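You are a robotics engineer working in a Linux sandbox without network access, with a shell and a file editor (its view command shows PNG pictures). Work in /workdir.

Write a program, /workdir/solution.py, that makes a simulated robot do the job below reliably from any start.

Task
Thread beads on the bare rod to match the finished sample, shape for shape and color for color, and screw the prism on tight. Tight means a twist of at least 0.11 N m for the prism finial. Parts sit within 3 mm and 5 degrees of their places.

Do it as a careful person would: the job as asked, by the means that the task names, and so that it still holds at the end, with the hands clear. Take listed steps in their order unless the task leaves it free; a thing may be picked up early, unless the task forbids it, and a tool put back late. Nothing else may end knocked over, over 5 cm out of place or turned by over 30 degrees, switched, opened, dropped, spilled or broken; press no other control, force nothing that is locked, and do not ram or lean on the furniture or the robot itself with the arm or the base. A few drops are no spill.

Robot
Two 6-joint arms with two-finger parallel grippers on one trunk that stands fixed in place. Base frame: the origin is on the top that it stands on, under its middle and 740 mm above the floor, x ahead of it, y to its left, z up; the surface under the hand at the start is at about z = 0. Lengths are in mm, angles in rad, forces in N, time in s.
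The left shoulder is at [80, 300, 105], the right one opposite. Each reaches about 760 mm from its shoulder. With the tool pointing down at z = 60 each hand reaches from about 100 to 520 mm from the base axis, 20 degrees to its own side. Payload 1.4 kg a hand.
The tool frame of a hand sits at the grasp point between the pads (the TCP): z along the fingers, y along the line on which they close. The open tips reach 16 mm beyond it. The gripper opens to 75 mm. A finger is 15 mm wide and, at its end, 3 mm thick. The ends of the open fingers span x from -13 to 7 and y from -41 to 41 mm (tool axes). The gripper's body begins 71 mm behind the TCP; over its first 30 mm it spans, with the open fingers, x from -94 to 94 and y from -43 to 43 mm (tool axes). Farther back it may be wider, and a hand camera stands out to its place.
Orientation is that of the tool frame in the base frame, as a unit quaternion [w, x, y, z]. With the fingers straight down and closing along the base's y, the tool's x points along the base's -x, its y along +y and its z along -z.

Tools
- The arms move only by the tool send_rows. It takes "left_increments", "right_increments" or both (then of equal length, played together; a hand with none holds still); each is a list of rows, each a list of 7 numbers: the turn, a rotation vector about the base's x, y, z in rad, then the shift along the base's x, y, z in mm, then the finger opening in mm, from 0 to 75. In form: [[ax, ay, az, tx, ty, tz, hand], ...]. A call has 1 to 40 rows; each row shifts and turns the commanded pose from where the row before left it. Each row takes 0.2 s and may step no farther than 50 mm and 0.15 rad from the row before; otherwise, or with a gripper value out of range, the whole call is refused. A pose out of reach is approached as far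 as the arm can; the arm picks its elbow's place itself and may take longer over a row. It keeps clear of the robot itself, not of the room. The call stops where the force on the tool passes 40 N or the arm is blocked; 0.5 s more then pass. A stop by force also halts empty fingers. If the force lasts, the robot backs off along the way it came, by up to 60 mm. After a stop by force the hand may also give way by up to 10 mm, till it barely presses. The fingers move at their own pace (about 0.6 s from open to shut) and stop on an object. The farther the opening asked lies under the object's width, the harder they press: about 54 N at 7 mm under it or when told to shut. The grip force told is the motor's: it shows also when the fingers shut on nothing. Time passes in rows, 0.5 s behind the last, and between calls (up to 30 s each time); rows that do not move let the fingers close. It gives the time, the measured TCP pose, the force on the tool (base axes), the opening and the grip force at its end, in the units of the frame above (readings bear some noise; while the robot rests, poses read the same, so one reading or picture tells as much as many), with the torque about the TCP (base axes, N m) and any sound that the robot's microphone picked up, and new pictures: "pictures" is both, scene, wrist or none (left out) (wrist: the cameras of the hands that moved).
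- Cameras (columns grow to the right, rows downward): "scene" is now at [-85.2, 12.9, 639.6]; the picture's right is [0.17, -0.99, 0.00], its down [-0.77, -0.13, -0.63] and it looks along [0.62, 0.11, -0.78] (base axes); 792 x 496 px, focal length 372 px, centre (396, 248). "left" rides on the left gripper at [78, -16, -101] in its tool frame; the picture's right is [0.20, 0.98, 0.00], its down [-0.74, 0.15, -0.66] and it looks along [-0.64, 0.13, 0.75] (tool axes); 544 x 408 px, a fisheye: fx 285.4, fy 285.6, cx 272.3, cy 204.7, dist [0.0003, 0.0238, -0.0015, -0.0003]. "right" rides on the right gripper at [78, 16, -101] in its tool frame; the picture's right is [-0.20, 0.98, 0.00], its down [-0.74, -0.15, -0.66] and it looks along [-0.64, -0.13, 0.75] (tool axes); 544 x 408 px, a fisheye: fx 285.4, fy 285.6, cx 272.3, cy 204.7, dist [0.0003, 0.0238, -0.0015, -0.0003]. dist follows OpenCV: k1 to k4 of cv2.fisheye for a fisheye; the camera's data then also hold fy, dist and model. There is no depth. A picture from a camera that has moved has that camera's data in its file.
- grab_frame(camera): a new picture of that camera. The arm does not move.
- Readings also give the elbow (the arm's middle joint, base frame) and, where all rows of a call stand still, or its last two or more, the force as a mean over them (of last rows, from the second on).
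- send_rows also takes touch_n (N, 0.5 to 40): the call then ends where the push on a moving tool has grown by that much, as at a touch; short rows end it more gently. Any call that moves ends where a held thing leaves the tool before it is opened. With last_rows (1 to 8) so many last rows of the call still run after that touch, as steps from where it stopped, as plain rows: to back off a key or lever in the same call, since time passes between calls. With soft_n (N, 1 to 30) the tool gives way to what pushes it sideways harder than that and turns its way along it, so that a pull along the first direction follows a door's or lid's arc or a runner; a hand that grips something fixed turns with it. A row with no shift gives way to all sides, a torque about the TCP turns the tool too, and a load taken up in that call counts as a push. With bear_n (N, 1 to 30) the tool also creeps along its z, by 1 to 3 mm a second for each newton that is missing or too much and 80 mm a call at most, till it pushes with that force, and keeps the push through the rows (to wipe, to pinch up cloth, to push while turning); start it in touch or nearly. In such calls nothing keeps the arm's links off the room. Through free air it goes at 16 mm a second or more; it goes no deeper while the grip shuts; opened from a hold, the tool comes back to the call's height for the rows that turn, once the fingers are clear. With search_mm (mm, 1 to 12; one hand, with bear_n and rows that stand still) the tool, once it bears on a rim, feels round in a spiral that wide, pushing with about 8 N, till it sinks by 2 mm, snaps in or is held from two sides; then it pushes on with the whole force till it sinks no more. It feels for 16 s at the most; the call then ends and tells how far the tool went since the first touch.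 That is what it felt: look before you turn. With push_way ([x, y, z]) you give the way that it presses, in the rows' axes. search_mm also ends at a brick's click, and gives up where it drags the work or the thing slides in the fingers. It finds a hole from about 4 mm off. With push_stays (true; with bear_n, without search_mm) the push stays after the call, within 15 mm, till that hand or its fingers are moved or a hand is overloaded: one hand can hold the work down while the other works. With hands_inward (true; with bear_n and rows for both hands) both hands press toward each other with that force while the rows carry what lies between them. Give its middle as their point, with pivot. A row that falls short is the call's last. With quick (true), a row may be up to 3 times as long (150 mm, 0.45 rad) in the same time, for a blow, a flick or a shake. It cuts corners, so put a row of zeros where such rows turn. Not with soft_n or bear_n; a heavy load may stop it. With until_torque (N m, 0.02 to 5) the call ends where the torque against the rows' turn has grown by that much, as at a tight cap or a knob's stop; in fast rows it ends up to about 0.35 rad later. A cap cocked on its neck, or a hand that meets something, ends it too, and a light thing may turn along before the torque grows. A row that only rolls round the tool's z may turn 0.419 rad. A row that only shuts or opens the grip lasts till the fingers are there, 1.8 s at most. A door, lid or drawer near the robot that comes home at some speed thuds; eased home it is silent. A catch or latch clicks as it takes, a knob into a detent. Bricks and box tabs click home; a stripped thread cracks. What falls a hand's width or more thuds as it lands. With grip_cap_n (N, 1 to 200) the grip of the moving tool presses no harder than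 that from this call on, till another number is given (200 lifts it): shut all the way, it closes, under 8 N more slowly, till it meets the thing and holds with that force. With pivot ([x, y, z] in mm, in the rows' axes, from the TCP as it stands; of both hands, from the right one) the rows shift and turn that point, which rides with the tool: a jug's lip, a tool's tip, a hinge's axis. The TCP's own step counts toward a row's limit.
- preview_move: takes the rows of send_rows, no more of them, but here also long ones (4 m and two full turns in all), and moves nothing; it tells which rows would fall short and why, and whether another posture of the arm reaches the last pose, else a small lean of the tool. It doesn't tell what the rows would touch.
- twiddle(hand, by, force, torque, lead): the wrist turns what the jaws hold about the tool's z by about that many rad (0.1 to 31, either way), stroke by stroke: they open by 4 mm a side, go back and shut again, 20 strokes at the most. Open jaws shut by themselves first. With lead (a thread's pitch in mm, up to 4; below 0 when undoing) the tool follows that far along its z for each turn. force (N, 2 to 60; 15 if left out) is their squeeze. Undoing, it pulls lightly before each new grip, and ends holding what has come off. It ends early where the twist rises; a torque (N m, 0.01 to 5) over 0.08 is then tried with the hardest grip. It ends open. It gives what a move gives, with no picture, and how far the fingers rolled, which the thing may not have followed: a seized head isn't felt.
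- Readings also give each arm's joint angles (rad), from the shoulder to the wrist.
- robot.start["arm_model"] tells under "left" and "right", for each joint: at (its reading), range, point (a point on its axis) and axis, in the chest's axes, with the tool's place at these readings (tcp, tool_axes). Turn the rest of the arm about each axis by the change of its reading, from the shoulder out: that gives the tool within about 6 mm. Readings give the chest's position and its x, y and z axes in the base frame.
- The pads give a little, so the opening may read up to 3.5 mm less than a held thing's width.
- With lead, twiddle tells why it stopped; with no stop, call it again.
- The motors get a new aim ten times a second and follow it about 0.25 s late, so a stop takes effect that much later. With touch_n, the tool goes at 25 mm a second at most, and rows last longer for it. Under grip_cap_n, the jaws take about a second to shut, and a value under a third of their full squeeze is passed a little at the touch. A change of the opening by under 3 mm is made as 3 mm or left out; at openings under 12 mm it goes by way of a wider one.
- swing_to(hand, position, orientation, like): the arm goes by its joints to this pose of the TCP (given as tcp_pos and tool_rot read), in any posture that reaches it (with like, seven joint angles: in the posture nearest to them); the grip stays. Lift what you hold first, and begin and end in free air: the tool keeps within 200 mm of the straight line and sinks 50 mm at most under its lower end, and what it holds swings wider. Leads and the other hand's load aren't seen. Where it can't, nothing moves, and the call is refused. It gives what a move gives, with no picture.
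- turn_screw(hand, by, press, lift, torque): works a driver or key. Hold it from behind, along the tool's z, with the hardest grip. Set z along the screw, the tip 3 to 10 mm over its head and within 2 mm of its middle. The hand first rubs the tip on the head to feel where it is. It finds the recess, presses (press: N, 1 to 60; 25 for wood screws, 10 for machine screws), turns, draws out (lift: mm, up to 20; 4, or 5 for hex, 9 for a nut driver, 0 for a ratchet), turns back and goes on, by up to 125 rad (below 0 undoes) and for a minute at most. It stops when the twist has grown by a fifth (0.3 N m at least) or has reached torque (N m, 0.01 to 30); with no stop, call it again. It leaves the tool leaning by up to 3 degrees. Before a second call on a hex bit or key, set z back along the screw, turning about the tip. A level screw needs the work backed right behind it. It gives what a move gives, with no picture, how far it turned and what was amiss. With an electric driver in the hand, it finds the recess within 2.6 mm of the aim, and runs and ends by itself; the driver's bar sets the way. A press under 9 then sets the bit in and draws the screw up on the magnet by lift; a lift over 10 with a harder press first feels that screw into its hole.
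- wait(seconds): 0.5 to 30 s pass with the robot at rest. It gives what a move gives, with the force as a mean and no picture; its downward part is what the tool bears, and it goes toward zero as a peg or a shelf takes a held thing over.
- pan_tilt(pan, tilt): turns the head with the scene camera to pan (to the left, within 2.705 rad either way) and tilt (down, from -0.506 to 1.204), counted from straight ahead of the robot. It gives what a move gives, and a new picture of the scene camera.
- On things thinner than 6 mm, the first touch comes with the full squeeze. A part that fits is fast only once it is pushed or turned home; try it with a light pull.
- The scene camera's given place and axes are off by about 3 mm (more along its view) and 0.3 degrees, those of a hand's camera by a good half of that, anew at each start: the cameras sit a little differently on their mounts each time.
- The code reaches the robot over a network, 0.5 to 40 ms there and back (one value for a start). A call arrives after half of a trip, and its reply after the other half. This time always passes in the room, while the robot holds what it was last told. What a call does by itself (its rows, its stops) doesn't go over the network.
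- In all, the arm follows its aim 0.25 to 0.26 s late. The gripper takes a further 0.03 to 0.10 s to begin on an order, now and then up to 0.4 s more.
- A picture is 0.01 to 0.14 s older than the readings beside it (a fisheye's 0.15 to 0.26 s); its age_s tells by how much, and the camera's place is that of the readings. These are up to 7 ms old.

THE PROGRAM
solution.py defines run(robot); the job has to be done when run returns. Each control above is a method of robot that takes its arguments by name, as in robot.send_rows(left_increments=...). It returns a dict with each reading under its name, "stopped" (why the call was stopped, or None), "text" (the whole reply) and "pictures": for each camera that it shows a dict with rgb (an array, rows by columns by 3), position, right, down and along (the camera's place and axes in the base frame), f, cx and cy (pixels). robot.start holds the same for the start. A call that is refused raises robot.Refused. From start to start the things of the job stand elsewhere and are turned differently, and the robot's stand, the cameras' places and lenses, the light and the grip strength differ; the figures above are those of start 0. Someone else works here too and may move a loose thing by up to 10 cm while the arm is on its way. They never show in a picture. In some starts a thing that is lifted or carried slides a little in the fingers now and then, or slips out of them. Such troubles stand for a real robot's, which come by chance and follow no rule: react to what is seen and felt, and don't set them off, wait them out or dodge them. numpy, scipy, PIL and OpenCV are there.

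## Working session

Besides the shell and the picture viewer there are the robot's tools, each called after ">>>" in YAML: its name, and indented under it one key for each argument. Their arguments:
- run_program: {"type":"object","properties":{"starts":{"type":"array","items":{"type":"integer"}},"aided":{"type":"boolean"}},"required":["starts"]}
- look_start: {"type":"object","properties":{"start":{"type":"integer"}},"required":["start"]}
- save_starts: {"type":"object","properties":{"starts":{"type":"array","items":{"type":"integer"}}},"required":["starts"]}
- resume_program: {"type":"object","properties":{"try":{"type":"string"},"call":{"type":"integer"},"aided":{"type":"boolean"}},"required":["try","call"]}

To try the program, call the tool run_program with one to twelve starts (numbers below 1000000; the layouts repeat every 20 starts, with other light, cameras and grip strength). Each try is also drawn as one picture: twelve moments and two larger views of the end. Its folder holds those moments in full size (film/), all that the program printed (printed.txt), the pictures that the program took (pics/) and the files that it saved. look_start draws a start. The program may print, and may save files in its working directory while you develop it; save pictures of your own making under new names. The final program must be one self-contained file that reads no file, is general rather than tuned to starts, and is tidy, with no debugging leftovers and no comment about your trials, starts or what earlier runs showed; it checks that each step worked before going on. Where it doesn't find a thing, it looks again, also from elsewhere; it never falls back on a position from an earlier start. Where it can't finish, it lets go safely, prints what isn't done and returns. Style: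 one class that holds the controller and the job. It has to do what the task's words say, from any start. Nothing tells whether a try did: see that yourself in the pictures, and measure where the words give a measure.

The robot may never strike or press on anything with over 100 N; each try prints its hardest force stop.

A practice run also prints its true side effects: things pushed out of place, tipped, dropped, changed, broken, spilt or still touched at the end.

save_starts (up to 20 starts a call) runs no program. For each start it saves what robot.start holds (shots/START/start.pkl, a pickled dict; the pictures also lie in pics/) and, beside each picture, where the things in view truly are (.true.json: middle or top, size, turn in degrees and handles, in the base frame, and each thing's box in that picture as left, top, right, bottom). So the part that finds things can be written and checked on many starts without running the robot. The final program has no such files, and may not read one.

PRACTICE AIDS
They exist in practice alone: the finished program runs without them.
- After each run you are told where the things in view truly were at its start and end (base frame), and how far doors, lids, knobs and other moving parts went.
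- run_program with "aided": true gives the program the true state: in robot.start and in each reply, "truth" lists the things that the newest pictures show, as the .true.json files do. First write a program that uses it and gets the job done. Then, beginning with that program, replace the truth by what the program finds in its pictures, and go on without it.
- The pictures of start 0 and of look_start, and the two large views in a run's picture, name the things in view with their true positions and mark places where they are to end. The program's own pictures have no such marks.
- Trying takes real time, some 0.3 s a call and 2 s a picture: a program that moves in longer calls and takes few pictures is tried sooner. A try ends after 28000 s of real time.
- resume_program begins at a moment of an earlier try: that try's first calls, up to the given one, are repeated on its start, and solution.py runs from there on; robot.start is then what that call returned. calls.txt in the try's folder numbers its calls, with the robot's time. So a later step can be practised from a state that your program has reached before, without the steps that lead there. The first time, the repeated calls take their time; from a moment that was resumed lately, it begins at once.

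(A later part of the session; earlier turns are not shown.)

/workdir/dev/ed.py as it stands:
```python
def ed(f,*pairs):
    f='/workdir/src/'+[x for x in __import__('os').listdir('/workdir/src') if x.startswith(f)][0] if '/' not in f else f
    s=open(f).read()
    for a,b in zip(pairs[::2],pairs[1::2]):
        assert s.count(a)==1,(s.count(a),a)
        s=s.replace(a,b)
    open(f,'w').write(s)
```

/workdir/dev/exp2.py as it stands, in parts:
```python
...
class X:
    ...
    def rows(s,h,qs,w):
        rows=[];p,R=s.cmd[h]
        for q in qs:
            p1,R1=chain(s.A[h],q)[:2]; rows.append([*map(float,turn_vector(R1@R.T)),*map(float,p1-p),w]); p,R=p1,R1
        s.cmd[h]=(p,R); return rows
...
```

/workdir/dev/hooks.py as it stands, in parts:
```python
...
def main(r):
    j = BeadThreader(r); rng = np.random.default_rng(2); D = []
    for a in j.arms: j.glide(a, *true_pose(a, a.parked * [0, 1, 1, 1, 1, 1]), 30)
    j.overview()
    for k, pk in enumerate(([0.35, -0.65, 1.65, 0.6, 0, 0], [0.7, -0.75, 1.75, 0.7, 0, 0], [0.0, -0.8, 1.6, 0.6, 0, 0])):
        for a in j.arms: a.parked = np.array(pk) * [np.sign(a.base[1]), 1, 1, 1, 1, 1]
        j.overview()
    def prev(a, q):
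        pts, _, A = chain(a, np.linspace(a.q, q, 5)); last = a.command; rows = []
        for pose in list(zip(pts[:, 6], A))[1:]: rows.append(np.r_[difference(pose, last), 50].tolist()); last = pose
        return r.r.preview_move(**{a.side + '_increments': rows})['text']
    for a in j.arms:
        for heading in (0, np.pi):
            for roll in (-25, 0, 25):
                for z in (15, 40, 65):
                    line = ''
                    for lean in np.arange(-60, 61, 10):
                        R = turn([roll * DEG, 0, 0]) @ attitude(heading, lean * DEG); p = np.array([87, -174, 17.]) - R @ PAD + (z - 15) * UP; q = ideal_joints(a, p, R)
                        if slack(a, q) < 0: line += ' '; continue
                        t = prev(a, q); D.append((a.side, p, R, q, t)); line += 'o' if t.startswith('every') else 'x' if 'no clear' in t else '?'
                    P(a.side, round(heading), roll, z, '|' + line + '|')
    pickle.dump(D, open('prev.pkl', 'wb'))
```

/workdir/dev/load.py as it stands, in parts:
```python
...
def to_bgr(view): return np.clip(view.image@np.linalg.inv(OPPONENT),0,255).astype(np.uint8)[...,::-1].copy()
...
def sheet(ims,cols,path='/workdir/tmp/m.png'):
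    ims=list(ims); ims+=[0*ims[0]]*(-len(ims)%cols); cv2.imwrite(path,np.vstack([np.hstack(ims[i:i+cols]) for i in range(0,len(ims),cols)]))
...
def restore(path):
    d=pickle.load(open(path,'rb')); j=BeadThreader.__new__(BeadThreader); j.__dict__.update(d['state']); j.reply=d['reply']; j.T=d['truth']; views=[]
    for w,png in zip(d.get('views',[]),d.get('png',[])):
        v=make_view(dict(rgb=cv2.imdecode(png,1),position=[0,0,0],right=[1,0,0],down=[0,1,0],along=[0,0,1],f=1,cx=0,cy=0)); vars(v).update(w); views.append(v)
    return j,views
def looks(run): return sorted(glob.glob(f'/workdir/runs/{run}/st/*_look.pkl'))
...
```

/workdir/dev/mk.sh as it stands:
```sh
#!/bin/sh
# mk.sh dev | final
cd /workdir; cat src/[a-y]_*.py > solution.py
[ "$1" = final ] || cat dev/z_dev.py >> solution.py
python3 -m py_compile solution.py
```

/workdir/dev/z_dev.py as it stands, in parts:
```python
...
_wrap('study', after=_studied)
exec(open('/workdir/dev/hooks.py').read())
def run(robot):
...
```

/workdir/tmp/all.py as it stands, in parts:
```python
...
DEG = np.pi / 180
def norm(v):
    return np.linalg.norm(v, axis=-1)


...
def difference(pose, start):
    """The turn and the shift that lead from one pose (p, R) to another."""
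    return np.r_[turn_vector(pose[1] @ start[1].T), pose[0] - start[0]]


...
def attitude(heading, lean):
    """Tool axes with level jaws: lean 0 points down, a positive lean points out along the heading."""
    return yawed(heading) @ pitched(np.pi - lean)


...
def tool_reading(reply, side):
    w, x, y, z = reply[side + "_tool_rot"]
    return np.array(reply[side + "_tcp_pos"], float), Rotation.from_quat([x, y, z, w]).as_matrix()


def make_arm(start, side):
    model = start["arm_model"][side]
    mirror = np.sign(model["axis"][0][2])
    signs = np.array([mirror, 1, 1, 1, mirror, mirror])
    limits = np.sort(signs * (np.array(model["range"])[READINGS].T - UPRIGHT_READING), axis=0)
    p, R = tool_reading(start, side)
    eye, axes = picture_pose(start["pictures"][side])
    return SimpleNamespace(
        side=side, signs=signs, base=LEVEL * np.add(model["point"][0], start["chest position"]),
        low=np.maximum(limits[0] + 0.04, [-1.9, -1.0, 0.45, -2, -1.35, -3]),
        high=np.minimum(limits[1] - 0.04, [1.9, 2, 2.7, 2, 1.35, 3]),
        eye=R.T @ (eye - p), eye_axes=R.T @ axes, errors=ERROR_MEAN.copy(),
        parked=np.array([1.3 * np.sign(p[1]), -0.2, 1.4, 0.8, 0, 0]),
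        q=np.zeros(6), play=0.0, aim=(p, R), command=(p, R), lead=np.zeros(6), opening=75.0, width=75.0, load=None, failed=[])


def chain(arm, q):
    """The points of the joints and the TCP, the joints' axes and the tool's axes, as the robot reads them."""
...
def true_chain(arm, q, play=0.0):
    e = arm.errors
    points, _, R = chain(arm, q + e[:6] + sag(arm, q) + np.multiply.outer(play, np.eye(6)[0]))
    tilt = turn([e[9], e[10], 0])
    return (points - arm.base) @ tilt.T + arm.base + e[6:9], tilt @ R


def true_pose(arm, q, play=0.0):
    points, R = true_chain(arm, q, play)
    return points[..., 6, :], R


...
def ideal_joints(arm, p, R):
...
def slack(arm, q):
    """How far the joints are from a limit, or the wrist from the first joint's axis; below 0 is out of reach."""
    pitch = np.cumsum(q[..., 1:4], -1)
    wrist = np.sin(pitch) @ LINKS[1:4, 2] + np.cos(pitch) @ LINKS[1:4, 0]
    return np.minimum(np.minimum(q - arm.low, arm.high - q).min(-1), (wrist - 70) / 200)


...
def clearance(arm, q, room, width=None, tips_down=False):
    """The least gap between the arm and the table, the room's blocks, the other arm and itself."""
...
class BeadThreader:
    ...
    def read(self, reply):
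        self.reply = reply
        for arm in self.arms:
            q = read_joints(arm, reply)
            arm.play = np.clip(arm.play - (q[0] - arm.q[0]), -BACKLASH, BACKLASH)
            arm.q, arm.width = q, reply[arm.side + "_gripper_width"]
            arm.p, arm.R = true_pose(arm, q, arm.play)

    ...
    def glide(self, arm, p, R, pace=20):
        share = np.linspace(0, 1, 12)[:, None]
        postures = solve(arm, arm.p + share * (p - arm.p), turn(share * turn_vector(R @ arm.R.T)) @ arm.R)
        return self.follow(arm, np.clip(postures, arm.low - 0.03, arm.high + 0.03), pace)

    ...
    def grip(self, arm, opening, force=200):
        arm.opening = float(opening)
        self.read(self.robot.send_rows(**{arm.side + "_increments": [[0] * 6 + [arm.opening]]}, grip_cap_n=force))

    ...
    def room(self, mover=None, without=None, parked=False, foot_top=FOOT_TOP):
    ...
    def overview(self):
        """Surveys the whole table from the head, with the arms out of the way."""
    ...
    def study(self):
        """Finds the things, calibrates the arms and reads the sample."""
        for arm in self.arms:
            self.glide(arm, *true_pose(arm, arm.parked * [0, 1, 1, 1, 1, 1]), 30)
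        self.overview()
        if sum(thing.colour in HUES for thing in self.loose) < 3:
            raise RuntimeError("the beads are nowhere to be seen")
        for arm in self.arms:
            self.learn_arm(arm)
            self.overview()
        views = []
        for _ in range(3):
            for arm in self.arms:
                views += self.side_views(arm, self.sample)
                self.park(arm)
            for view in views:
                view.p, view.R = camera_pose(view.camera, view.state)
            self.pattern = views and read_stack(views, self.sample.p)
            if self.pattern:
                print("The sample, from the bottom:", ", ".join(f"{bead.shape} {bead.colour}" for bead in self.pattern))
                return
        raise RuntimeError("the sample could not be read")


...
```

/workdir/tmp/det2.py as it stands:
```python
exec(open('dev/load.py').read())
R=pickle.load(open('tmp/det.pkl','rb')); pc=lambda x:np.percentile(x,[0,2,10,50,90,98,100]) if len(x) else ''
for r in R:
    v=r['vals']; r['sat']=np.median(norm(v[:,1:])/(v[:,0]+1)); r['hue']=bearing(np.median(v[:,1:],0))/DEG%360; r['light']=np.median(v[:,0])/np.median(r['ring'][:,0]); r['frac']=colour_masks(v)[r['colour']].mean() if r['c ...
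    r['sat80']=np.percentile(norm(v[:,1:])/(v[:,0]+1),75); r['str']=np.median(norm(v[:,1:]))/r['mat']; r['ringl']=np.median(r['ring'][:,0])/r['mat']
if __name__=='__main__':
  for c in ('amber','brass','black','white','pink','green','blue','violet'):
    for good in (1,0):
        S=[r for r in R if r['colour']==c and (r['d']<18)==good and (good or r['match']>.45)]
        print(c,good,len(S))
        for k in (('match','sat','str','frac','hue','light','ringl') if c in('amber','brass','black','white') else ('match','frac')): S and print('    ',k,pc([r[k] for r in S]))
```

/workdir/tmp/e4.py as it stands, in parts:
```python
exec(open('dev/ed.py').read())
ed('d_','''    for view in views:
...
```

```bash
cd /workdir && cat runs/025_start16/out.txt | cut -c1-200 | head; ls runs/025_start16/pics | head -20; python3 - <<'E'
exec(open('/workdir/dev/load.py').read())
ims=[]
for f in looks('025_start16'):
    j,v=restore(f); ims.append(to_bgr(v[0]))
sheet(ims,2)
a=j.arms[0]
for pk in ([0.35, -0.65, 1.65, 0.6, 0, 0], [0.7, -0.75, 1.75, 0.7, 0, 0], [0.0, -0.8, 1.6, 0.6, 0, 0]):
    q=np.array(pk); print(slack(a,q),clearance(a,q,j.room(a)),true_chain(a,q)[0].round())
E
```

```text
[7] t=17 survey scene eye [-89.  -0. 633.] n=15 res [3.3 1.1 0.5] med 0.24 loose 13 former 0
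[11] t=28 survey scene eye [-89.  -0. 633.] n=15 res [0. 0. 0.] med 0.00 loose 13 former 0
[15] t=34 survey scene eye [-89.  -0. 633.] n=15 res [0. 0. 0.] med 0.00 loose 13 former 0
  [15] !! travel: the left arm found no free way
Traceback (most recent call last):
  File "solution.py", line 1751, in run
    try: main(r)
         ~~~~^^^
  File "<string>", line 8, in main
  File "solution.py", line 1725, in g
000_left.json
000_left.png
000_right.json
000_right.png
000_scene.json
000_scene.png
007_scene.json
007_scene.png
009_scene.json
009_scene.png
014_scene.json
014_scene.png
019_scene.json
019_scene.png
0.0897074421830159 112.5376247195324 [[ 60. 300.   0.]
 [ 79. 307. 105.]
 [-71. 252. 315.]
 [ 94. 312. 496.]
 [163. 337. 493.]
 [163. 337. 493.]
 [317. 394. 441.]]
-0.014135918734156263 95.12281799316406 [[ 60. 300.   0.]
 [ 75. 313. 105.]
 [-62. 197. 298.]
 [ 72. 310. 479.]
 [128. 357. 468.]
 [128. 357. 468.]
 [249. 459. 400.]]
-0.262544441343874 105.93773694566963 [[  60.  300.    0.]
 [  80.  300.  105.]
 [-109.  300.  289.]
 [  26.  300.  502.]
 [  99.  300.  513.]
 [  99.  300.  513.]
 [ 270.  300.  495.]]
```

View /workdir/tmp/m.png

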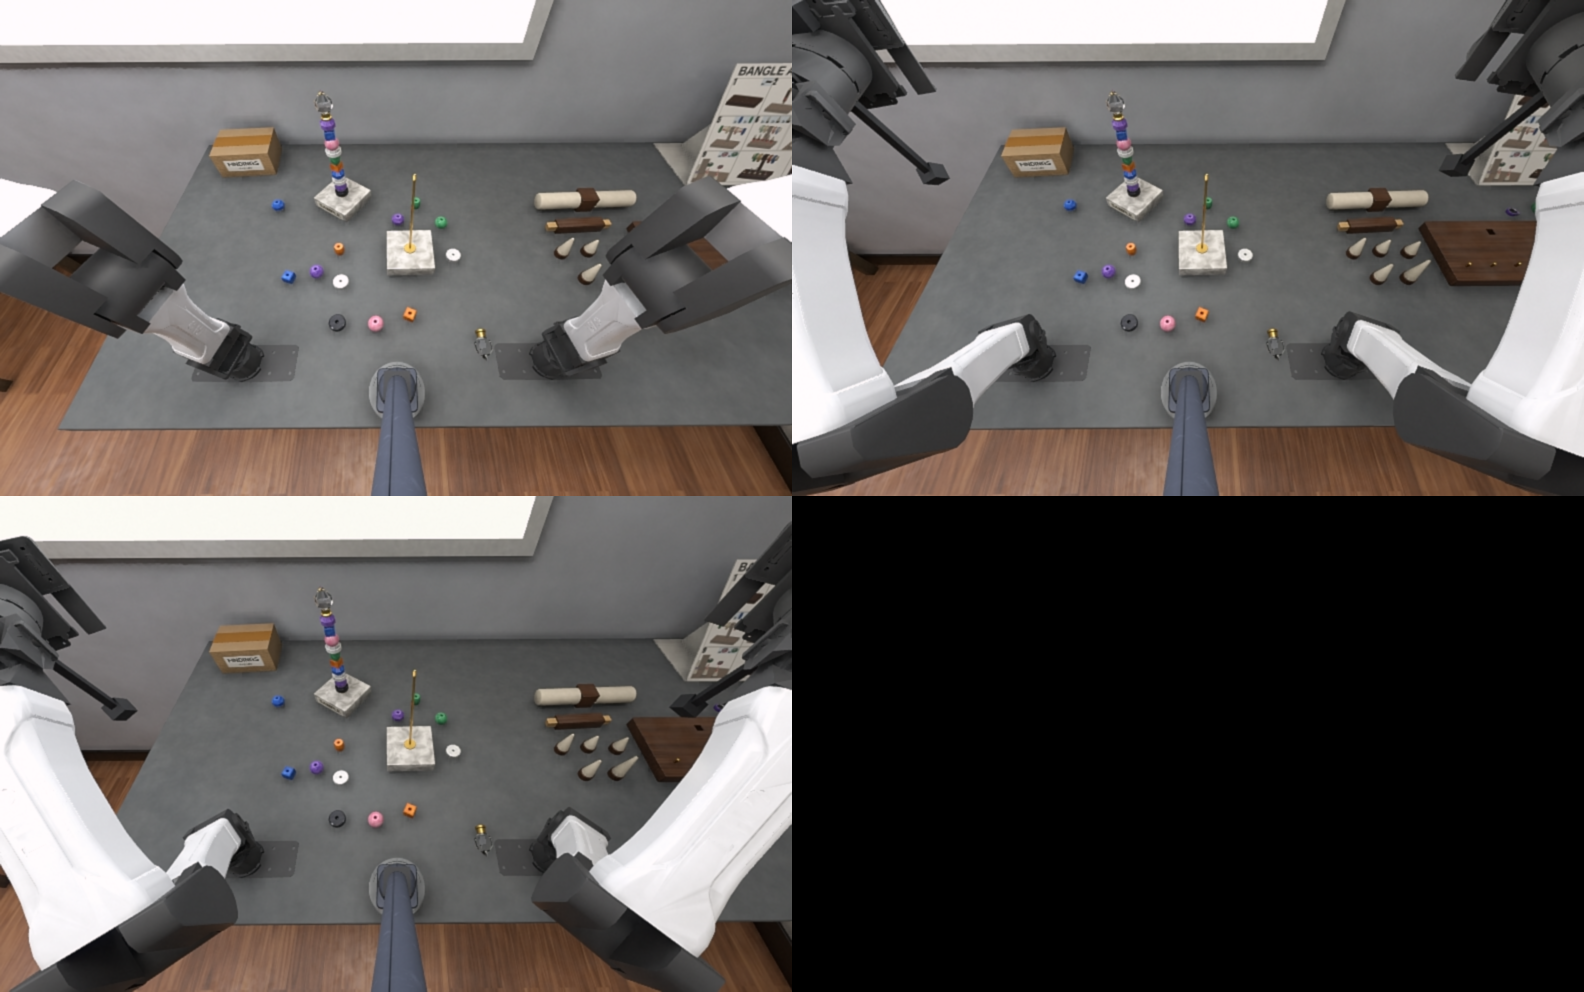

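```bash
cd /workdir && python3 - <<'E'
exec(open('dev/ed.py').read())
ed('a_','parked=np.array([1.3 * np.sign(p[1]), -0.2, 1.4, 0.8, 0, 0])','parked=np.array([0.35 * np.sign(p[1]), -0.62, 1.65, 0.6, 0, 0])')
ed('f_','''            self.glide(arm, *true_pose(arm, arm.parked * [0, 1, 1, 1, 1, 1]), 30)''','''            self.glide(arm, *true_pose(arm, RAISED_POSTURE), 30)''',
'PAD = ','RAISED_POSTURE = np.array([0, -0.2, 1.4, 0.8, 0, 0])\nPAD = ')
ed('/workdir/dev/hooks.py','a.parked * [0, 1, 1, 1, 1, 1]','RAISED_POSTURE','''    for k, pk in enumerate(([0.35, -0.65, 1.65, 0.6, 0, 0], [0.7, -0.75, 1.75, 0.7, 0, 0], [0.0, -0.8, 1.6, 0.6, 0, 0])):
        for a in j.arms: a.parked = np.array(pk) * [np.sign(a.base[1]), 1, 1, 1, 1, 1]
        j.overview()
''','',"    pickle.dump(D,","""    for a in j.arms:
        k = 0
        while k < 600:
            p = rng.uniform([20, -400, 10], [220, 50, 70]); R = attitude(rng.uniform(-np.pi, np.pi), rng.uniform(-45, 50) * DEG); q = ideal_joints(a, p, R)
            if slack(a, q) < 0.02 or not 50 < min(norm(p[:2] - [60, -300]) - 30, norm(p[:2])) < 130: continue
            k += 1; D.append((a.side, p, R, q, prev(a, q)))
    pickle.dump(D,""")
E
sh dev/mk.sh dev
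```

```text
(no output)
```

>>> run_program:
  starts: [16]
  aided: true

```text
start 16: the program ran to its end; ended at 74 s after 1402 calls; force stops 0; side effects: none; picture: runs/026_start16/film.png
truly, at the start (base frame, mm): marble foot middle [310.0, -33.0, 132.0], turned -89.0 degrees; flat onyx bead middle [139.0, 126.0, 7.0], turned -69.0 degrees; round amethyst bead middle [260.0, 185.0, 14.0], turned 143.0 degrees; flat moonstone bead middle [306.0, -139.0, 7.0], turned -55.0 degrees; faceted lapis bead middle [469.0, 319.0, 13.0], turned -155.0 degrees; cube amber bead middle [154.0, -29.0, 11.0], turned 22.0 degrees; barrel jade bead middle [472.0, -55.0, 13.0], turned 10.0 degrees; flat moonstone bead middle [236.0, 127.0, 7.0], turned -84.0 degrees; round rose quartz bead middle [134.0, 44.0, 14.0], turned -47.0 degrees; cube lapis bead middle [248.0, 249.0, 11.0], turned -62.0 degrees; faceted amethyst bead middle [416.0, -6.0, 13.0], turned -72.0 degrees; prism finial middle [87.0, -174.0, 17.0], turned 3.0 degrees; medium ring cone middle [312.0, -405.0, 34.0], turned -90.0 degrees; finished sample middle [491.0, 144.0, 158.0], turned -125.0 degrees; barrel amber bead middle [323.0, 139.0, 13.0], turned -53.0 degrees; square post middle [392.0, -470.0, 14.0], turned 4.0 degrees
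truly, at the end (base frame, mm): marble foot middle [310.0, -33.0, 132.0], turned -89.0 degrees; flat onyx bead middle [139.0, 126.0, 7.0], turned -69.0 degrees; round amethyst bead middle [260.0, 185.0, 14.0], turned 143.0 degrees; flat moonstone bead middle [306.0, -139.0, 7.0], turned -55.0 degrees; faceted lapis bead middle [469.0, 319.0, 13.0], turned -155.0 degrees; cube amber bead middle [154.0, -29.0, 11.0], turned 22.0 degrees; barrel jade bead middle [472.0, -55.0, 13.0], turned 10.0 degrees; flat moonstone bead middle [236.0, 127.0, 7.0], turned -84.0 degrees; round rose quartz bead middle [134.0, 44.0, 14.0], turned -47.0 degrees; cube lapis bead middle [248.0, 249.0, 11.0], turned -62.0 degrees; faceted amethyst bead middle [416.0, -6.0, 13.0], turned -72.0 degrees; prism finial middle [87.0, -174.0, 17.0], turned 3.0 degrees; medium ring cone middle [312.0, -405.0, 34.0], turned -90.0 degrees; medium ring cone middle [242.0, -440.0, 34.0], turned -90.0 degrees; short ring cone middle [317.0, -472.0, 26.0], turned -90.0 degrees; tall ring cone middle [242.0, -510.0, 42.0], turned -90.0 degrees
```

```bash
cd /workdir && cat runs/026_start16/out.txt | cut -c1-200 | head -50
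```

```text
[7] t=14 survey scene eye [-89.  -0. 633.] n=15 res [3.3 1.1 0.5] med 0.24 loose 13 former 0
left 0 -25 15 |xxxxxxxxxxxx |
left 0 -25 40 | xxxxxxxxxxx |
left 0 -25 65 | ooooooooooo |
left 0 0 15 |    xxxxxxxx |
left 0 0 40 |     xxxxxx  |
left 0 0 65 |             |
left 0 25 15 |             |
left 0 25 40 |             |
left 0 25 65 |             |
left 3 -25 15 |xxxxxxxxxxx  |
left 3 -25 40 |xxxxxxxxxxx  |
left 3 -25 65 |xxxoooooooo  |
left 3 0 15 |  xxxxxxxx   |
left 3 0 40 |  xxxxxxx    |
left 3 0 65 |     x       |
left 3 25 15 |             |
left 3 25 40 |             |
left 3 25 65 |             |
right 0 -25 15 |xxxxxxxxxxx  |
right 0 -25 40 |xxxxxxxxxxx  |
right 0 -25 65 |  ooooooo    |
right 0 0 15 |xxxxxxxxxx   |
right 0 0 40 |xxxxxxxxxx   |
right 0 0 65 |xxxxooooox   |
right 0 25 15 |oooxx        |
right 0 25 40 |xxxxxx       |
right 0 25 65 |xxxxxx       |
right 3 -25 15 |     xxxxx   |
right 3 -25 40 |     xxxxx   |
right 3 -25 65 |     ooo     |
right 3 0 15 |      xxx    |
right 3 0 40 |      xxx    |
right 3 0 65 |      oox    |
right 3 25 15 |             |
right 3 25 40 |             |
right 3 25 65 |             |
calls 7 real 176 cpu 11
```

```bash
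cd /workdir && cat > tmp/pv3.py <<'E'
exec(open('/workdir/dev/load.py').read())
D=pickle.load(open('/workdir/runs/023_start10/prev.pkl','rb'))+pickle.load(open('/workdir/runs/026_start16/prev.pkl','rb'))
S=pickle.load(open('/workdir/shots/10/start.pkl','rb')); A={h:make_arm(S,h) for h in('left','right')}
for a in A.values(): a.errors=0*a.errors
ok=np.array(['no clear' not in d[4] for d in D]); print(len(D),ok.mean())
# carve: points of the hand in accepted poses
for W in (50,75):
  ims=[]
  for side in('right','left'):
    P=np.concatenate([d[1]+np.array([[x,s*(W/2+1.5),z] for s in(1,-1) for x,z in((7,16),(-2,16),(7,0),(-13,0),(7,-20),(-30,-20),(7,-40),(-50,-40))])@d[2].T for d,o in zip(D,ok) if o and d[0]==side])
    H=np.full((22,48),99.)
    for p in P:
        i,k=int(p[0]//10),int(-(p[1]-60)//10)
        if 0<=i<22 and 0<=k<48: H[i,k]=min(H[i,k],p[2])
    if W==75 or side=='right':
      print(W,side); print('    '+''.join(f'{(k*10-55):4d}' for k in range(20,40)))
      for i in range(16)[::-1]: print(f'{i*10+5:4d}'+''.join('   .' if h==99 else f'{h:4.0f}' for h in H[i,20:40]))
E
python3 tmp/pv3.py
```

```text
2095 0.4090692124105012
50 right
     145 155 165 175 185 195 205 215 225 235 245 255 265 275 285 295 305 315 325 335
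 155   6  32  28   3 -12  -6  -6  31   6  13   2   2   4  23  16  35  35  27  27  16
 145   1  -4  -1  11   4   9   6   3   6   1  45   9  -2   4  26  36   .  32  21  62
 135  41   1   8   1  10  13   2  -1  28   1  22  20   7  39  23  21  55  25   .  20
 125   4  17  -1   1  20  -6   5   5   4   1  35  56  20  26  38   .  38   .   .  54
 115  -3   0   4  20   1  19  12   4   4  20  40   .   .  28  34   .  21   .   .  56
 105   7  12   3  18  17   1  24  16  14  -2   .   .   .   .   .   .   .   .   .   .
  95  21  16  14  17  -3  -1  29   .   .  -4   .   .   .   .   .   .   .   .   .   .
  85   7  35  56  42   3  -2  14   .   .   .   .   .   .   .   .   .   .   .   .   .
  75  21  30  17  19   4   4  59   .   .   .   .   .   .   .   .   .   .   .   .   .
  65  32  63  20  22  31  -4  99   .   .   .   .   .   .   .   .   .   .   .   .   .
  55  15  18   3   3  89  -0  94   .   .   .   .   .   .   .   .   .   .   .   .   .
  45  20  17   .  74  70   .   .   .   .   .   .   .   .   .   .   .   .   .   .   .
  35  -2  10  57  54   .   .   .   .   .   .   .   .   .   .   .   .   .   .   .   .
  25  -4  17  19  54   .   .   .   .   .   .   .   .   .   .   .   .   .   .   .   .
  15  71  -0  42   .   .   .   .   .   .   .   .   .   .   .   .   .   .   .   .   .
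   5  19   3   3   .   .   .   .   .   .   .   .   .   .   .   .   .   .   .   .   .
75 right
     145 155 165 175 185 195 205 215 225 235 245 255 265 275 285 295 305 315 325 335
 155  37   1  23  26  25  14 -17   4   3  26  17   9  -2   4   4  19  30  35  -5  -0
 145   3  21  17  15  22  -6  -6   6  10   6   2   2   6  28   9  16  35  37  27  21
 135   9  -4   1  30  10  10   9   2  -1   6   1  12   9   4  27  33  21  32  27  21
 125  22  -1  -1   8  16  13 -11   4   5  35  20  16   7  17  26  23  52   .  25  23
 115  33  -3   8   4   1   1   5   9  12   4  20  40   .  20  28   .  34  21   .  57
 105   1   0   7  14  13  40  -4   4  16   .  -4   .   .   .   .   .  40  27   .   .
  95  16   7  19  71  22  17  -7  23  -2   4  -0   .   .   .   .   .   .   .   .   .
  85  41   9   3  17  -1  86  -7   9   .   .   .   .   .   .   .   .   .   .   .   .
  75  28  21  72  53  33   .  -2   2   .   .   .   .   .   .   .   .   .   .   .   .
  65  51  15   3   3   .   .   .  99   .   .   .   .   .   .   .   .   .   .   .   .
  55  31  21  17  22  -4  89   .  94   .   .   .   .   .   .   .   .   .   .   .   .
  45  16  -2  11  33  -0   .   .   .   .   .   .   .   .   .   .   .   .   .   .   .
  35  33  -4  10  16  74  70   .   .   .   .   .   .   .   .   .   .   .   .   .   .
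  25  23  35  31  43  54   .   .   .   .   .   .   .   .   .   .   .   .   .   .   .
  15  33  17  -0  40  54   .   .   .   .   .   .   .   .   .   .   .   .   .   .   .
   5   .  35  19   4   .   .   .   .   .   .   .   .   .   .   .   .   .   .   .   .
75 left
     145 155 165 175 185 195 205 215 225 235 245 255 265 275 285 295 305 315 325 335
 155  12   5  22   8  19  23  20   5   3  -3  12  30  20  64   .  40  60  27  14  55
 145   5  10  21  17  -5   6  19  -3  -3   2  11  38  25   9   .   .   .   .   .   .
 135  -3  10  12   5   7  20  -2  16  -2  16   4  54   .   .  12   .   .   .   .   .
 125   9  29  -3  16   5  21   4  37  24  43  30  11   .   .   .   .   .   .   .   .
 115  15  44   2   4   5   7  -3   5  21   .   .  34  42   .   .   .   .   .   .   .
 105  21   1  24   3  16  37  -5  10  56   .   .  40  24   .   .   .   .   .   .   .
  95  41  13   3   5  31   1  19  12   .   .   .   .   .   .   .   .   .   .   .   .
  85  40  40  11  81  24   .   5  73   .   .   .   .   .   .   .   .   .   .   .   .
  75  34  46  37  38  29   .  83  77   .   .   .   .   .   .   .   .   .   .   .   .
  65  21  25  27  32   .   .  94   .   .   .   .   .   .   .   .   .   .   .   .   .
  55  14   3  33  77   .   .   .   .   .   .   .   .   .   .   .   .   .   .   .   .
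  45  -5   8   7  29   .   .  91   .   .   .   .   .   .   .   .   .   .   .   .   .
  35  36   8  51  -4  47  86   .   .   .   .   .   .   .   .   .   .   .   .   .   .
  25  40   9  -5   .  31  51  98   .   .   .   .   .   .   .   .   .   .   .   .   .
  15  34  25  -1  11  15   .   .   .   .   .   .   .   .   .   .   .   .   .   .   .
   5   .  20  43  25  39  58   .   .   .   .   .   .   .   .   .   .   .   .   .   .
```

```bash
cd /workdir && cat > tmp/pv4.py <<'E'
exec(open('/workdir/dev/load.py').read())
from scipy.optimize import minimize, least_squares
D=pickle.load(open('/workdir/runs/023_start10/prev.pkl','rb'))+pickle.load(open('/workdir/runs/026_start16/prev.pkl','rb'))
D=[d for d in D if 'other arm' not in d[4] and (d[1][1]<-135 or d[1][0]>135) and (d[0]=='right' or d[1][0]>110)]
ok=np.array(['no clear' not in d[4] for d in D]); print(len(D),ok.mean())
p=np.array([d[1] for d in D])-[60,-300,0]; R=np.array([d[2] for d in D]); sg=np.where(ok,1,-1)
def G(x):
    out=[]
    hx,hy,hz=x[:3]
    for s in x[3:].reshape(-1,4):
        g=[]
        for m in(1,-1):
            c=p+R@(s[:3]*[1,m,1]); g.append(norm(np.maximum(np.abs(c)-[abs(hx),abs(hy),abs(hz)],0))-s[3])
        out.append(np.min(g,0))
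    return np.array(out)
rng=np.random.default_rng(0)
for K in (1,2,3):
    res=[]
    for t in range(12):
        x=np.r_[rng.uniform([0,20,0],[40,100,70]),np.concatenate([np.r_[rng.uniform([-60,0,-130],[60,40,0]),rng.uniform(20,60)] for _ in range(K)])]
        for T in(10,3,1):
            r=least_squares(lambda x:np.sqrt(np.logaddexp(0,-sg*G(x).min(0)/T)+1e-9),x,max_nfev=60); x=r.x
        res.append((r.cost,((G(x).min(0)>0)!=ok).sum(),x))
    res.sort(key=lambda r:r[0])
    for r in res[:3]: print(K,round(r[0]),r[1],r[2].round(1))
E
python3 tmp/pv4.py
```

```text
967 0.4788004136504654
1 727 154 [ -0.   35.8  51.  -11.4   1.1 -49.1 125.1]
1 728 154 [  0.   36.   52.7 -11.3   1.1 -49.2 124.6]
1 729 154 [  0.   35.9  52.8 -11.3   1.1 -49.3 124.6]
2 465 115 [  0.   40.   55.1 148.8 -27.3 -33.6  33.6 -15.2  17.6 -36.  104. ]
2 713 145 [  0.   34.6  46.4 -10.9  -0.  -53.5 128.6 -20.3  74.4  17.2  39.9]
2 717 141 [ -0.   37.9  60.2  -1.4  57.3 -11.1  59.9 -10.7   0.  -61.9 124.8]
3 482 121 [  0.   39.6  64.1 149.4 -31.4 -57.2  33.7  73.   22.4 -12.8 -20.9 -14.4  12.  -40.1 108.3]
3 488 108 [  0.   39.3  56.8  94.7  -0.  -77.9  73.8  -6.9  26.7 -26.8  91.5 -63.6  62.9 -51.6  60. ]
3 531 144 [  0.   33.7  30.2 -22.2  34.2  -3.3 -25.9  82.7  -0.  -47.4  81.5 -17.2  19.6 -33.2 113.1]
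```

```bash
cd /workdir && cat > dev/hooks.py <<'E'
exec(open('/workdir/dev/hooks_base.py').read())
import re
def main(r):
    j = BeadThreader(r); D = []
    for a in j.arms: j.glide(a, *true_pose(a, RAISED_POSTURE), 30)
    j.overview()
    def ok(a, p, R):
        q = ideal_joints(a, p, R)
        if slack(a, q) < -0.03: return None
        pts, _, A = chain(a, np.linspace(a.q, q, 5)); last = a.command; rows = []
        for pose in list(zip(pts[:, 6], A))[1:]: rows.append(np.r_[difference(pose, last), a.opening].tolist()); last = pose
        t = r.r.preview_move(**{a.side + '_increments': rows})['text']; D.append((a.side, p, R, q, t, a.opening))
        return 'no clear' not in t
    a = j.arms[1]
    for opening in (20, 75):
        j.grip(a, opening); j.grip(a, opening)
        for heading, lean in ((0, 0), (90, 0), (90, -30), (180, 0)):
            P('opening', opening, a.width, 'heading', heading, 'lean', lean, '(y -130..-230; blocks z 10,25,45,65)')
            for x in (150, 130, 110, 90, 60):
                P(x, ' | '.join(''.join({None: ' ', True: '.', False: 'x'}[ok(a, np.array([x, y, z], float), attitude(heading * DEG, lean * DEG))] for y in range(-130, -231, -10)) for z in (10, 25, 45, 65)))
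    pickle.dump(D, open('prev.pkl', 'wb'))
E
sh dev/mk.sh dev
```

```text
(no output)
```

>>> run_program:
  starts: [16]

```text
start 16: the program ran to its end; ended at 83 s after 1657 calls; force stops 0; side effects: none; picture: runs/027_start16/film.png
truly, at the start (base frame, mm): marble foot middle [310.0, -33.0, 132.0], turned -89.0 degrees; flat onyx bead middle [139.0, 126.0, 7.0], turned -69.0 degrees; round amethyst bead middle [260.0, 185.0, 14.0], turned 143.0 degrees; flat moonstone bead middle [306.0, -139.0, 7.0], turned -55.0 degrees; faceted lapis bead middle [469.0, 319.0, 13.0], turned -155.0 degrees; cube amber bead middle [154.0, -29.0, 11.0], turned 22.0 degrees; barrel jade bead middle [472.0, -55.0, 13.0], turned 10.0 degrees; flat moonstone bead middle [236.0, 127.0, 7.0], turned -84.0 degrees; round rose quartz bead middle [134.0, 44.0, 14.0], turned -47.0 degrees; cube lapis bead middle [248.0, 249.0, 11.0], turned -62.0 degrees; faceted amethyst bead middle [416.0, -6.0, 13.0], turned -72.0 degrees; prism finial middle [87.0, -174.0, 17.0], turned 3.0 degrees; medium ring cone middle [312.0, -405.0, 34.0], turned -90.0 degrees; finished sample middle [491.0, 144.0, 158.0], turned -125.0 degrees; barrel amber bead middle [323.0, 139.0, 13.0], turned -53.0 degrees; square post middle [392.0, -470.0, 14.0], turned 4.0 degrees
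truly, at the end (base frame, mm): marble foot middle [310.0, -33.0, 132.0], turned -89.0 degrees; flat onyx bead middle [139.0, 126.0, 7.0], turned -69.0 degrees; round amethyst bead middle [260.0, 185.0, 14.0], turned 143.0 degrees; flat moonstone bead middle [306.0, -139.0, 7.0], turned -55.0 degrees; faceted lapis bead middle [469.0, 319.0, 13.0], turned -155.0 degrees; cube amber bead middle [154.0, -29.0, 11.0], turned 22.0 degrees; barrel jade bead middle [472.0, -55.0, 13.0], turned 10.0 degrees; flat moonstone bead middle [236.0, 127.0, 7.0], turned -84.0 degrees; round rose quartz bead middle [134.0, 44.0, 14.0], turned -47.0 degrees; cube lapis bead middle [248.0, 249.0, 11.0], turned -62.0 degrees; faceted amethyst bead middle [416.0, -6.0, 13.0], turned -72.0 degrees; prism finial middle [87.0, -174.0, 17.0], turned 3.0 degrees; medium ring cone middle [312.0, -405.0, 34.0], turned -90.0 degrees; medium ring cone middle [242.0, -440.0, 34.0], turned -90.0 degrees; short ring cone middle [317.0, -472.0, 26.0], turned -90.0 degrees; tall ring cone middle [242.0, -510.0, 42.0], turned -90.0 degrees
```

```bash
cd /workdir && cat runs/027_start16/out.txt | cut -c1-200 | head -60
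```

```text
[7] t=14 survey scene eye [-89.  -0. 633.] n=15 res [3.3 1.1 0.5] med 0.24 loose 13 former 0
opening 20 19.8 heading 0 lean 0 (y -130..-230; blocks z 10,25,45,65)
150 ........... | ........... | ........... | ...........
130 ........... | ........... | ........... | ...........
110 .........xx | .........xx | .........xx | .........xx
90 ....xxxxxxx | .....xxxxxx | .....xxxxxx | ......xxxxx
60 ...xxxxxx   | ....xxxxxx  | .....xxxxx  | .....xxxxx 
opening 20 19.8 heading 90 lean 0 (y -130..-230; blocks z 10,25,45,65)
150 ........xxx | ........... | ........... | ...........
130 ...xxxxxxxx | ...xxxxxxxx | ....xxxxxxx | .......xxxx
110 ..xxxxxxxxx | ..xxxxxxxxx | ...xxxxxxxx | ....xxxxxxx
90 .xxxxxxxxxx | .xxxxxxxxxx | ..xxxxxxxxx | ...xxxxxxxx
60 .xxxxxxxxxx | .xxxxxxxxxx | ..xxxxxxxxx | ...xxxxxxxx
opening 20 19.8 heading 90 lean -30 (y -130..-230; blocks z 10,25,45,65)
150 ........... | ........... | ........... | ...........
130 .........xx | .........xx | ........... | ...........
110 ........xxx | ........xxx | .......xxxx | .......xxxx
90 x......xxxx | x.....xxxxx | .....xxxxxx | .....xxxxxx
60 xxxx...xxxx | xxxx..xxxxx | xxx..xxxxxx | xx...xxxxxx
opening 20 19.8 heading 180 lean 0 (y -130..-230; blocks z 10,25,45,65)
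150 ...xxxxxx   | ......xxx   | .......xx   | ........x  
130 ...xxxxx    | ....xxxxxx  | .......xxx  | ........xx 
110 ...xxxxx    | ....xxxxx   | .....xxxx   | ........x  
90 ...xxxxx    | ....xxxxx   | ....xxxxx   | .....xxxx  
60 ...xxx      | ....xx      | ....xx      | .....x     
opening 75 75.0 heading 0 lean 0 (y -130..-230; blocks z 10,25,45,65)
150 ........... | ........... | ........... | ...........
130 ........... | ..........x | ..........x | ..........x
110 .......xxxx | ......xxxxx | ......xxxxx | .......xxxx
90 .xxxxxxxxxx | ..xxxxxxxxx | ...xxxxxxxx | ...xxxxxxxx
60 xxxxxxxxx   | .xxxxxxxxx  | ..xxxxxxxx  | ..xxxxxxxx 
opening 75 75.0 heading 90 lean 0 (y -130..-230; blocks z 10,25,45,65)
150 .......xxxx | ........xxx | ........... | ...........
130 ...xxxxxxxx | ...xxxxxxxx | ....xxxxxxx | .......xxxx
110 ..xxxxxxxxx | ..xxxxxxxxx | ...xxxxxxxx | ....xxxxxxx
90 .xxxxxxxxxx | .xxxxxxxxxx | ..xxxxxxxxx | ...xxxxxxxx
60 .xxxxxxxxxx | .xxxxxxxxxx | ..xxxxxxxxx | ...xxxxxxxx
opening 75 75.0 heading 90 lean -30 (y -130..-230; blocks z 10,25,45,65)
150 .........xx | .........xx | ........... | ...........
130 .......xxxx | .......xxxx | ......xxxxx | ......xxxxx
110 x......xxxx | x.....xxxxx | .....xxxxxx | .....xxxxxx
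90 xxx....xxxx | xxxx..xxxxx | xxx..xxxxxx | .....xxxxxx
60 xxxx...xxxx | xxxx...xxxx | xxxx...xxxx | xx.....xxxx
opening 75 75.0 heading 180 lean 0 (y -130..-230; blocks z 10,25,45,65)
150 .xxxxxxxx   | ....xxxxx   | ....xxxxx   | .....xxxx  
130 xxxxxxxx    | ..xxxxxxxx  | ....xxxxxx  | .....xxxxx 
110 xxxxxxxx    | .xxxxxxxx   | ..xxxxxxx   | .....xxxx  
90 .xxxxxxx    | .xxxxxxxx   | ..xxxxxxx   | ..xxxxxxx  
60 xxxxxx      | .xxxxx      | ..xxxx      | ..xxxx     
calls 11 real 188 cpu 10
```

```bash
cd /workdir && cat tmp/det3.py tmp/wall.py; grep -n "def plan_hold" -A22 tmp/src_bak1/g_*.py | cut -c1-170; python3 - <<'E'
import pickle,re,collections
C=collections.Counter()
for r in('026_start16','027_start16'):
  for d in pickle.load(open(f'/workdir/runs/{r}/prev.pkl','rb')):
    m=re.search(r'row ([\d, ]+) \(',d[4])
    if m and '4' not in m[1]: C[re.sub(r'-?\d+(\.\d+)?','#',d[4])]+=1
    if 'another' in d[4]: C['another']+=1
print(C)
E
```

```text
__name__='x'
exec(open('tmp/det2.py').read())
def lab(r):
    im=r['im'].copy(); cv2.putText(im,f"{r['match']:.2f} s{r['sat']:.2f}",(1,9),0,.33,(0,255,255),1); cv2.putText(im,f"l{r['light']:.2f} r{r['ringl']:.2f}",(1,77),0,.33,(0,255,255),1); return im
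rows=[]
def add(S,n=18): S=[lab(r) for r in S[:n]]; rows.extend(S+[np.zeros((80,80,3),np.uint8)]*(-len(S)%18))
m=lambda r:-r['match']
add(sorted([r for r in R if r['colour']=='amber' and r['d']<18],key=lambda r:r['sat']))
add(sorted([r for r in R if r['colour']=='amber' and r['d']>18 and r['match']>.55 and r['sat']<.45],key=lambda r:-r['sat']),36)
add(sorted([r for r in R if r['colour']=='brass' and r['d']>18],key=m))
add(sorted([r for r in R if r['colour']=='brass' and r['d']<18],key=m)[::-1])
add(sorted([r for r in R if r['colour']=='black' and r['d']<18],key=m)[::-1])
add(sorted([r for r in R if r['colour']=='black' and r['d']>18],key=m))
add(sorted([r for r in R if r['colour']=='white' and r['d']>18],key=m),36)
add(sorted([r for r in R if r['colour']=='white' and r['d']<18],key=m)[::-1])
add(sorted([r for r in R if r['colour'] in('pink','green','blue','violet') and r['match']<.75],key=m),36)
sheet(rows,18)
exec(open('dev/load.py').read())
ims=[]
for run in sorted(glob.glob('runs/02[02]_*')+glob.glob('runs/01[89]_*')):
    run=os.path.basename(run); s=int(run.split('start')[1])%20
    cone=[t['centre'][0] for t in truth_of(s) if 'square post' in t['name']]
    j,(v,)=restore(looks(run)[0])
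    x,y=np.meshgrid(np.arange(450,850,2.),np.arange(-600,600,4.),indexing='ij'); G=np.stack([x,y,0*x],-1); L=sample(v,project(v,G))[...,0]
    g=np.median(np.log(L[6:]/L[:-6]),1); i=np.argsort(-np.abs(g))[0]
    print(run,cone,'min',x[np.argmin(g)+3,0],g.min().round(3),'max',x[np.argmax(g)+3,0],g.max().round(3),'sd',np.median(np.abs(g)).round(4))
    ims.append(np.clip(L[::-1,::-1]/np.median(L)*200-80,0,255).astype(np.uint8))
sheet(ims[:16],4)
Counter({'another': 9})
```

```bash
cd /workdir && cat tmp/det2.py | head -40; python3 - <<'E'
exec(open('/workdir/dev/load.py').read())
X=[]
for run in('022_start21','022_start23','022_start47','022_start31'):
    for f in looks(run)[::2]:
        d=pickle.load(open(f,'rb'))
        for a in d['state']['arms']: X.append(difference(a.command,tool_reading(d['reply'],a.side)))
X=np.array(X)*[100,100,100,1,1,1]
for p in(0,1,5,50,95,99,100): print(p,np.percentile(X,p,axis=0))
E
```

```text
exec(open('dev/load.py').read())
R=pickle.load(open('tmp/det.pkl','rb')); pc=lambda x:np.percentile(x,[0,2,10,50,90,98,100]) if len(x) else ''
for r in R:
    v=r['vals']; r['sat']=np.median(norm(v[:,1:])/(v[:,0]+1)); r['hue']=bearing(np.median(v[:,1:],0))/DEG%360; r['light']=np.median(v[:,0])/np.median(r['ring'][:,0]); r['frac']=colour_masks(v)[r['colour']].mean() if r['colour'] in HUES else 0
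    r['sat80']=np.percentile(norm(v[:,1:])/(v[:,0]+1),75); r['str']=np.median(norm(v[:,1:]))/r['mat']; r['ringl']=np.median(r['ring'][:,0])/r['mat']
if __name__=='__main__':
  for c in ('amber','brass','black','white','pink','green','blue','violet'):
    for good in (1,0):
        S=[r for r in R if r['colour']==c and (r['d']<18)==good and (good or r['match']>.45)]
        print(c,good,len(S))
        for k in (('match','sat','str','frac','hue','light','ringl') if c in('amber','brass','black','white') else ('match','frac')): S and print('    ',k,pc([r[k] for r in S]))
0 [-16.41 -11.77  -1.75 -28.95 -27.87 -48.55]
1 [-16.13  -3.53  -1.09 -28.85 -25.53 -48.55]
5 [-14.33  -1.06  -0.81 -16.55 -24.07 -42.26]
50 [-0.04 -0.05 -0.07 -0.8  -0.36  0.17]
95 [1.09 7.79 0.88 2.01 3.76 3.95]
99 [15.57 11.95  1.6   3.02 27.75  5.16]
100 [15.94 12.08  3.04 25.45 28.42  8.02]
```

```bash
cd /workdir && python3 - <<'E'
exec(open('dev/load.py').read())
R=pickle.load(open('tmp/det.pkl','rb')); pc=lambda x:np.percentile(x,[0,2,10,50,90,98,100]) if len(x) else ''
for r in R: r['depth']=np.percentile(norm(r['vals'][:,1:]),75)/np.median(r['ring'][:,0]); r['light']=np.median(r['vals'][:,0])/np.median(r['ring'][:,0])
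for c in('white','black','amber','pink','green','blue','violet'):
    for good in(1,0):
        S=[r for r in R if r['colour']==c and (r['d']<18)==good and r['match']>.7]
        if S: print(c,good,len(S),'depth',pc([r['depth'] for r in S]),'light',pc([r['light'] for r in S]), 'm',pc([r['match'] for r in S])[[0,1,-2,-1]])
E
python3 tmp/wall.py | awk '{print $1,$(NF-3),$(NF-2)}' | tr '\n' ';'
```

```text
white 1 207 depth [0.01 0.01 0.02 0.04 0.09 0.14 0.15] light [1.45 1.6  1.71 2.04 2.3  2.43 2.57] m [0.78 0.89 0.99 1.  ]
white 0 20 depth [0.02 0.02 0.02 0.04 0.25 0.25 0.25] light [1.41 1.42 1.44 1.94 2.22 2.46 2.47] m [0.75 0.76 0.99 0.99]
black 1 29 depth [0.01 0.01 0.02 0.02 0.03 0.09 0.16] light [0.42 0.44 0.47 0.49 0.64 0.73 0.74] m [0.71 0.72 0.99 0.99]
black 0 11 depth [0.02 0.02 0.02 0.03 0.28 0.28 0.28] light [0.43 0.45 0.55 0.76 0.8  0.8  0.81] m [0.71 0.71 0.93 0.94]
amber 1 226 depth [0.26 0.37 0.49 0.65 0.89 0.98 1.21] light [0.47 0.6  0.73 1.07 1.36 1.45 1.56] m [0.75 0.83 0.99 1.  ]
amber 0 32 depth [0.14 0.15 0.17 0.52 0.84 0.93 0.94] light [0.59 0.7  0.85 1.34 1.73 1.79 1.8 ] m [0.7  0.71 0.98 0.99]
pink 1 113 depth [0.14 0.16 0.28 0.39 0.47 0.5  0.55] light [1.01 1.29 1.43 1.65 1.74 1.79 1.82] m [0.74 0.82 1.   1.  ]
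pink 0 3 depth [0.24 0.24 0.27 0.39 0.39 0.39 0.39] light [1.59 1.59 1.6  1.64 1.71 1.73 1.73] m [0.9  0.9  0.97 0.97]
green 1 238 depth [0.21 0.25 0.35 0.39 0.44 0.46 0.47] light [0.55 0.68 0.82 1.06 1.16 1.27 1.5 ] m [0.71 0.79 1.   1.  ]
green 0 13 depth [0.37 0.37 0.37 0.41 0.42 0.42 0.42] light [0.92 0.95 1.04 1.12 1.22 1.23 1.23] m [0.79 0.79 0.99 1.  ]
blue 1 220 depth [0.36 0.39 0.46 0.62 0.74 0.8  0.87] light [0.36 0.45 0.7  1.03 1.19 1.42 1.51] m [0.7  0.76 0.99 1.  ]
blue 0 7 depth [0.55 0.56 0.58 0.72 0.77 0.77 0.77] light [0.58 0.64 0.85 1.03 1.21 1.36 1.4 ] m [0.82 0.83 0.97 0.97]
violet 1 206 depth [0.32 0.35 0.38 0.45 0.48 0.52 0.65] light [0.75 0.91 1.08 1.21 1.31 1.36 1.69] m [0.73 0.77 1.   1.  ]
violet 0 7 depth [0.34 0.34 0.34 0.39 0.48 0.52 0.53] light [0.72 0.76 0.93 1.18 1.37 1.45 1.47] m [0.84 0.85 0.99 0.99]
018_start22 744.0 0.244;018_start27 696.0 0.261;018_start29 702.0 0.198;018_start38 756.0 0.209;019_start24 752.0 0.292;019_start26 750.0 0.23;019_start28 738.0 0.245;019_start35 750.0 0.199;020_start0 696.0 0.264;020_start13 742.0 0.275;020_start2 746.0 0.264;020_start3 758.0 0.213;020_start4 748.0 0.269;020_start6 754.0 0.297;020_start7 702.0 0.222;020_start8 758.0 0.198;022_start21 686.0 0.293;022_start23 750.0 0.186;022_start25 658.0 0.219;022_start30 694.0 0.268;022_start31 744.0 0.177;022_start36 746.0 0.268;022_start37 764.0 0.196;022_start47 704.0 0.271;
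```

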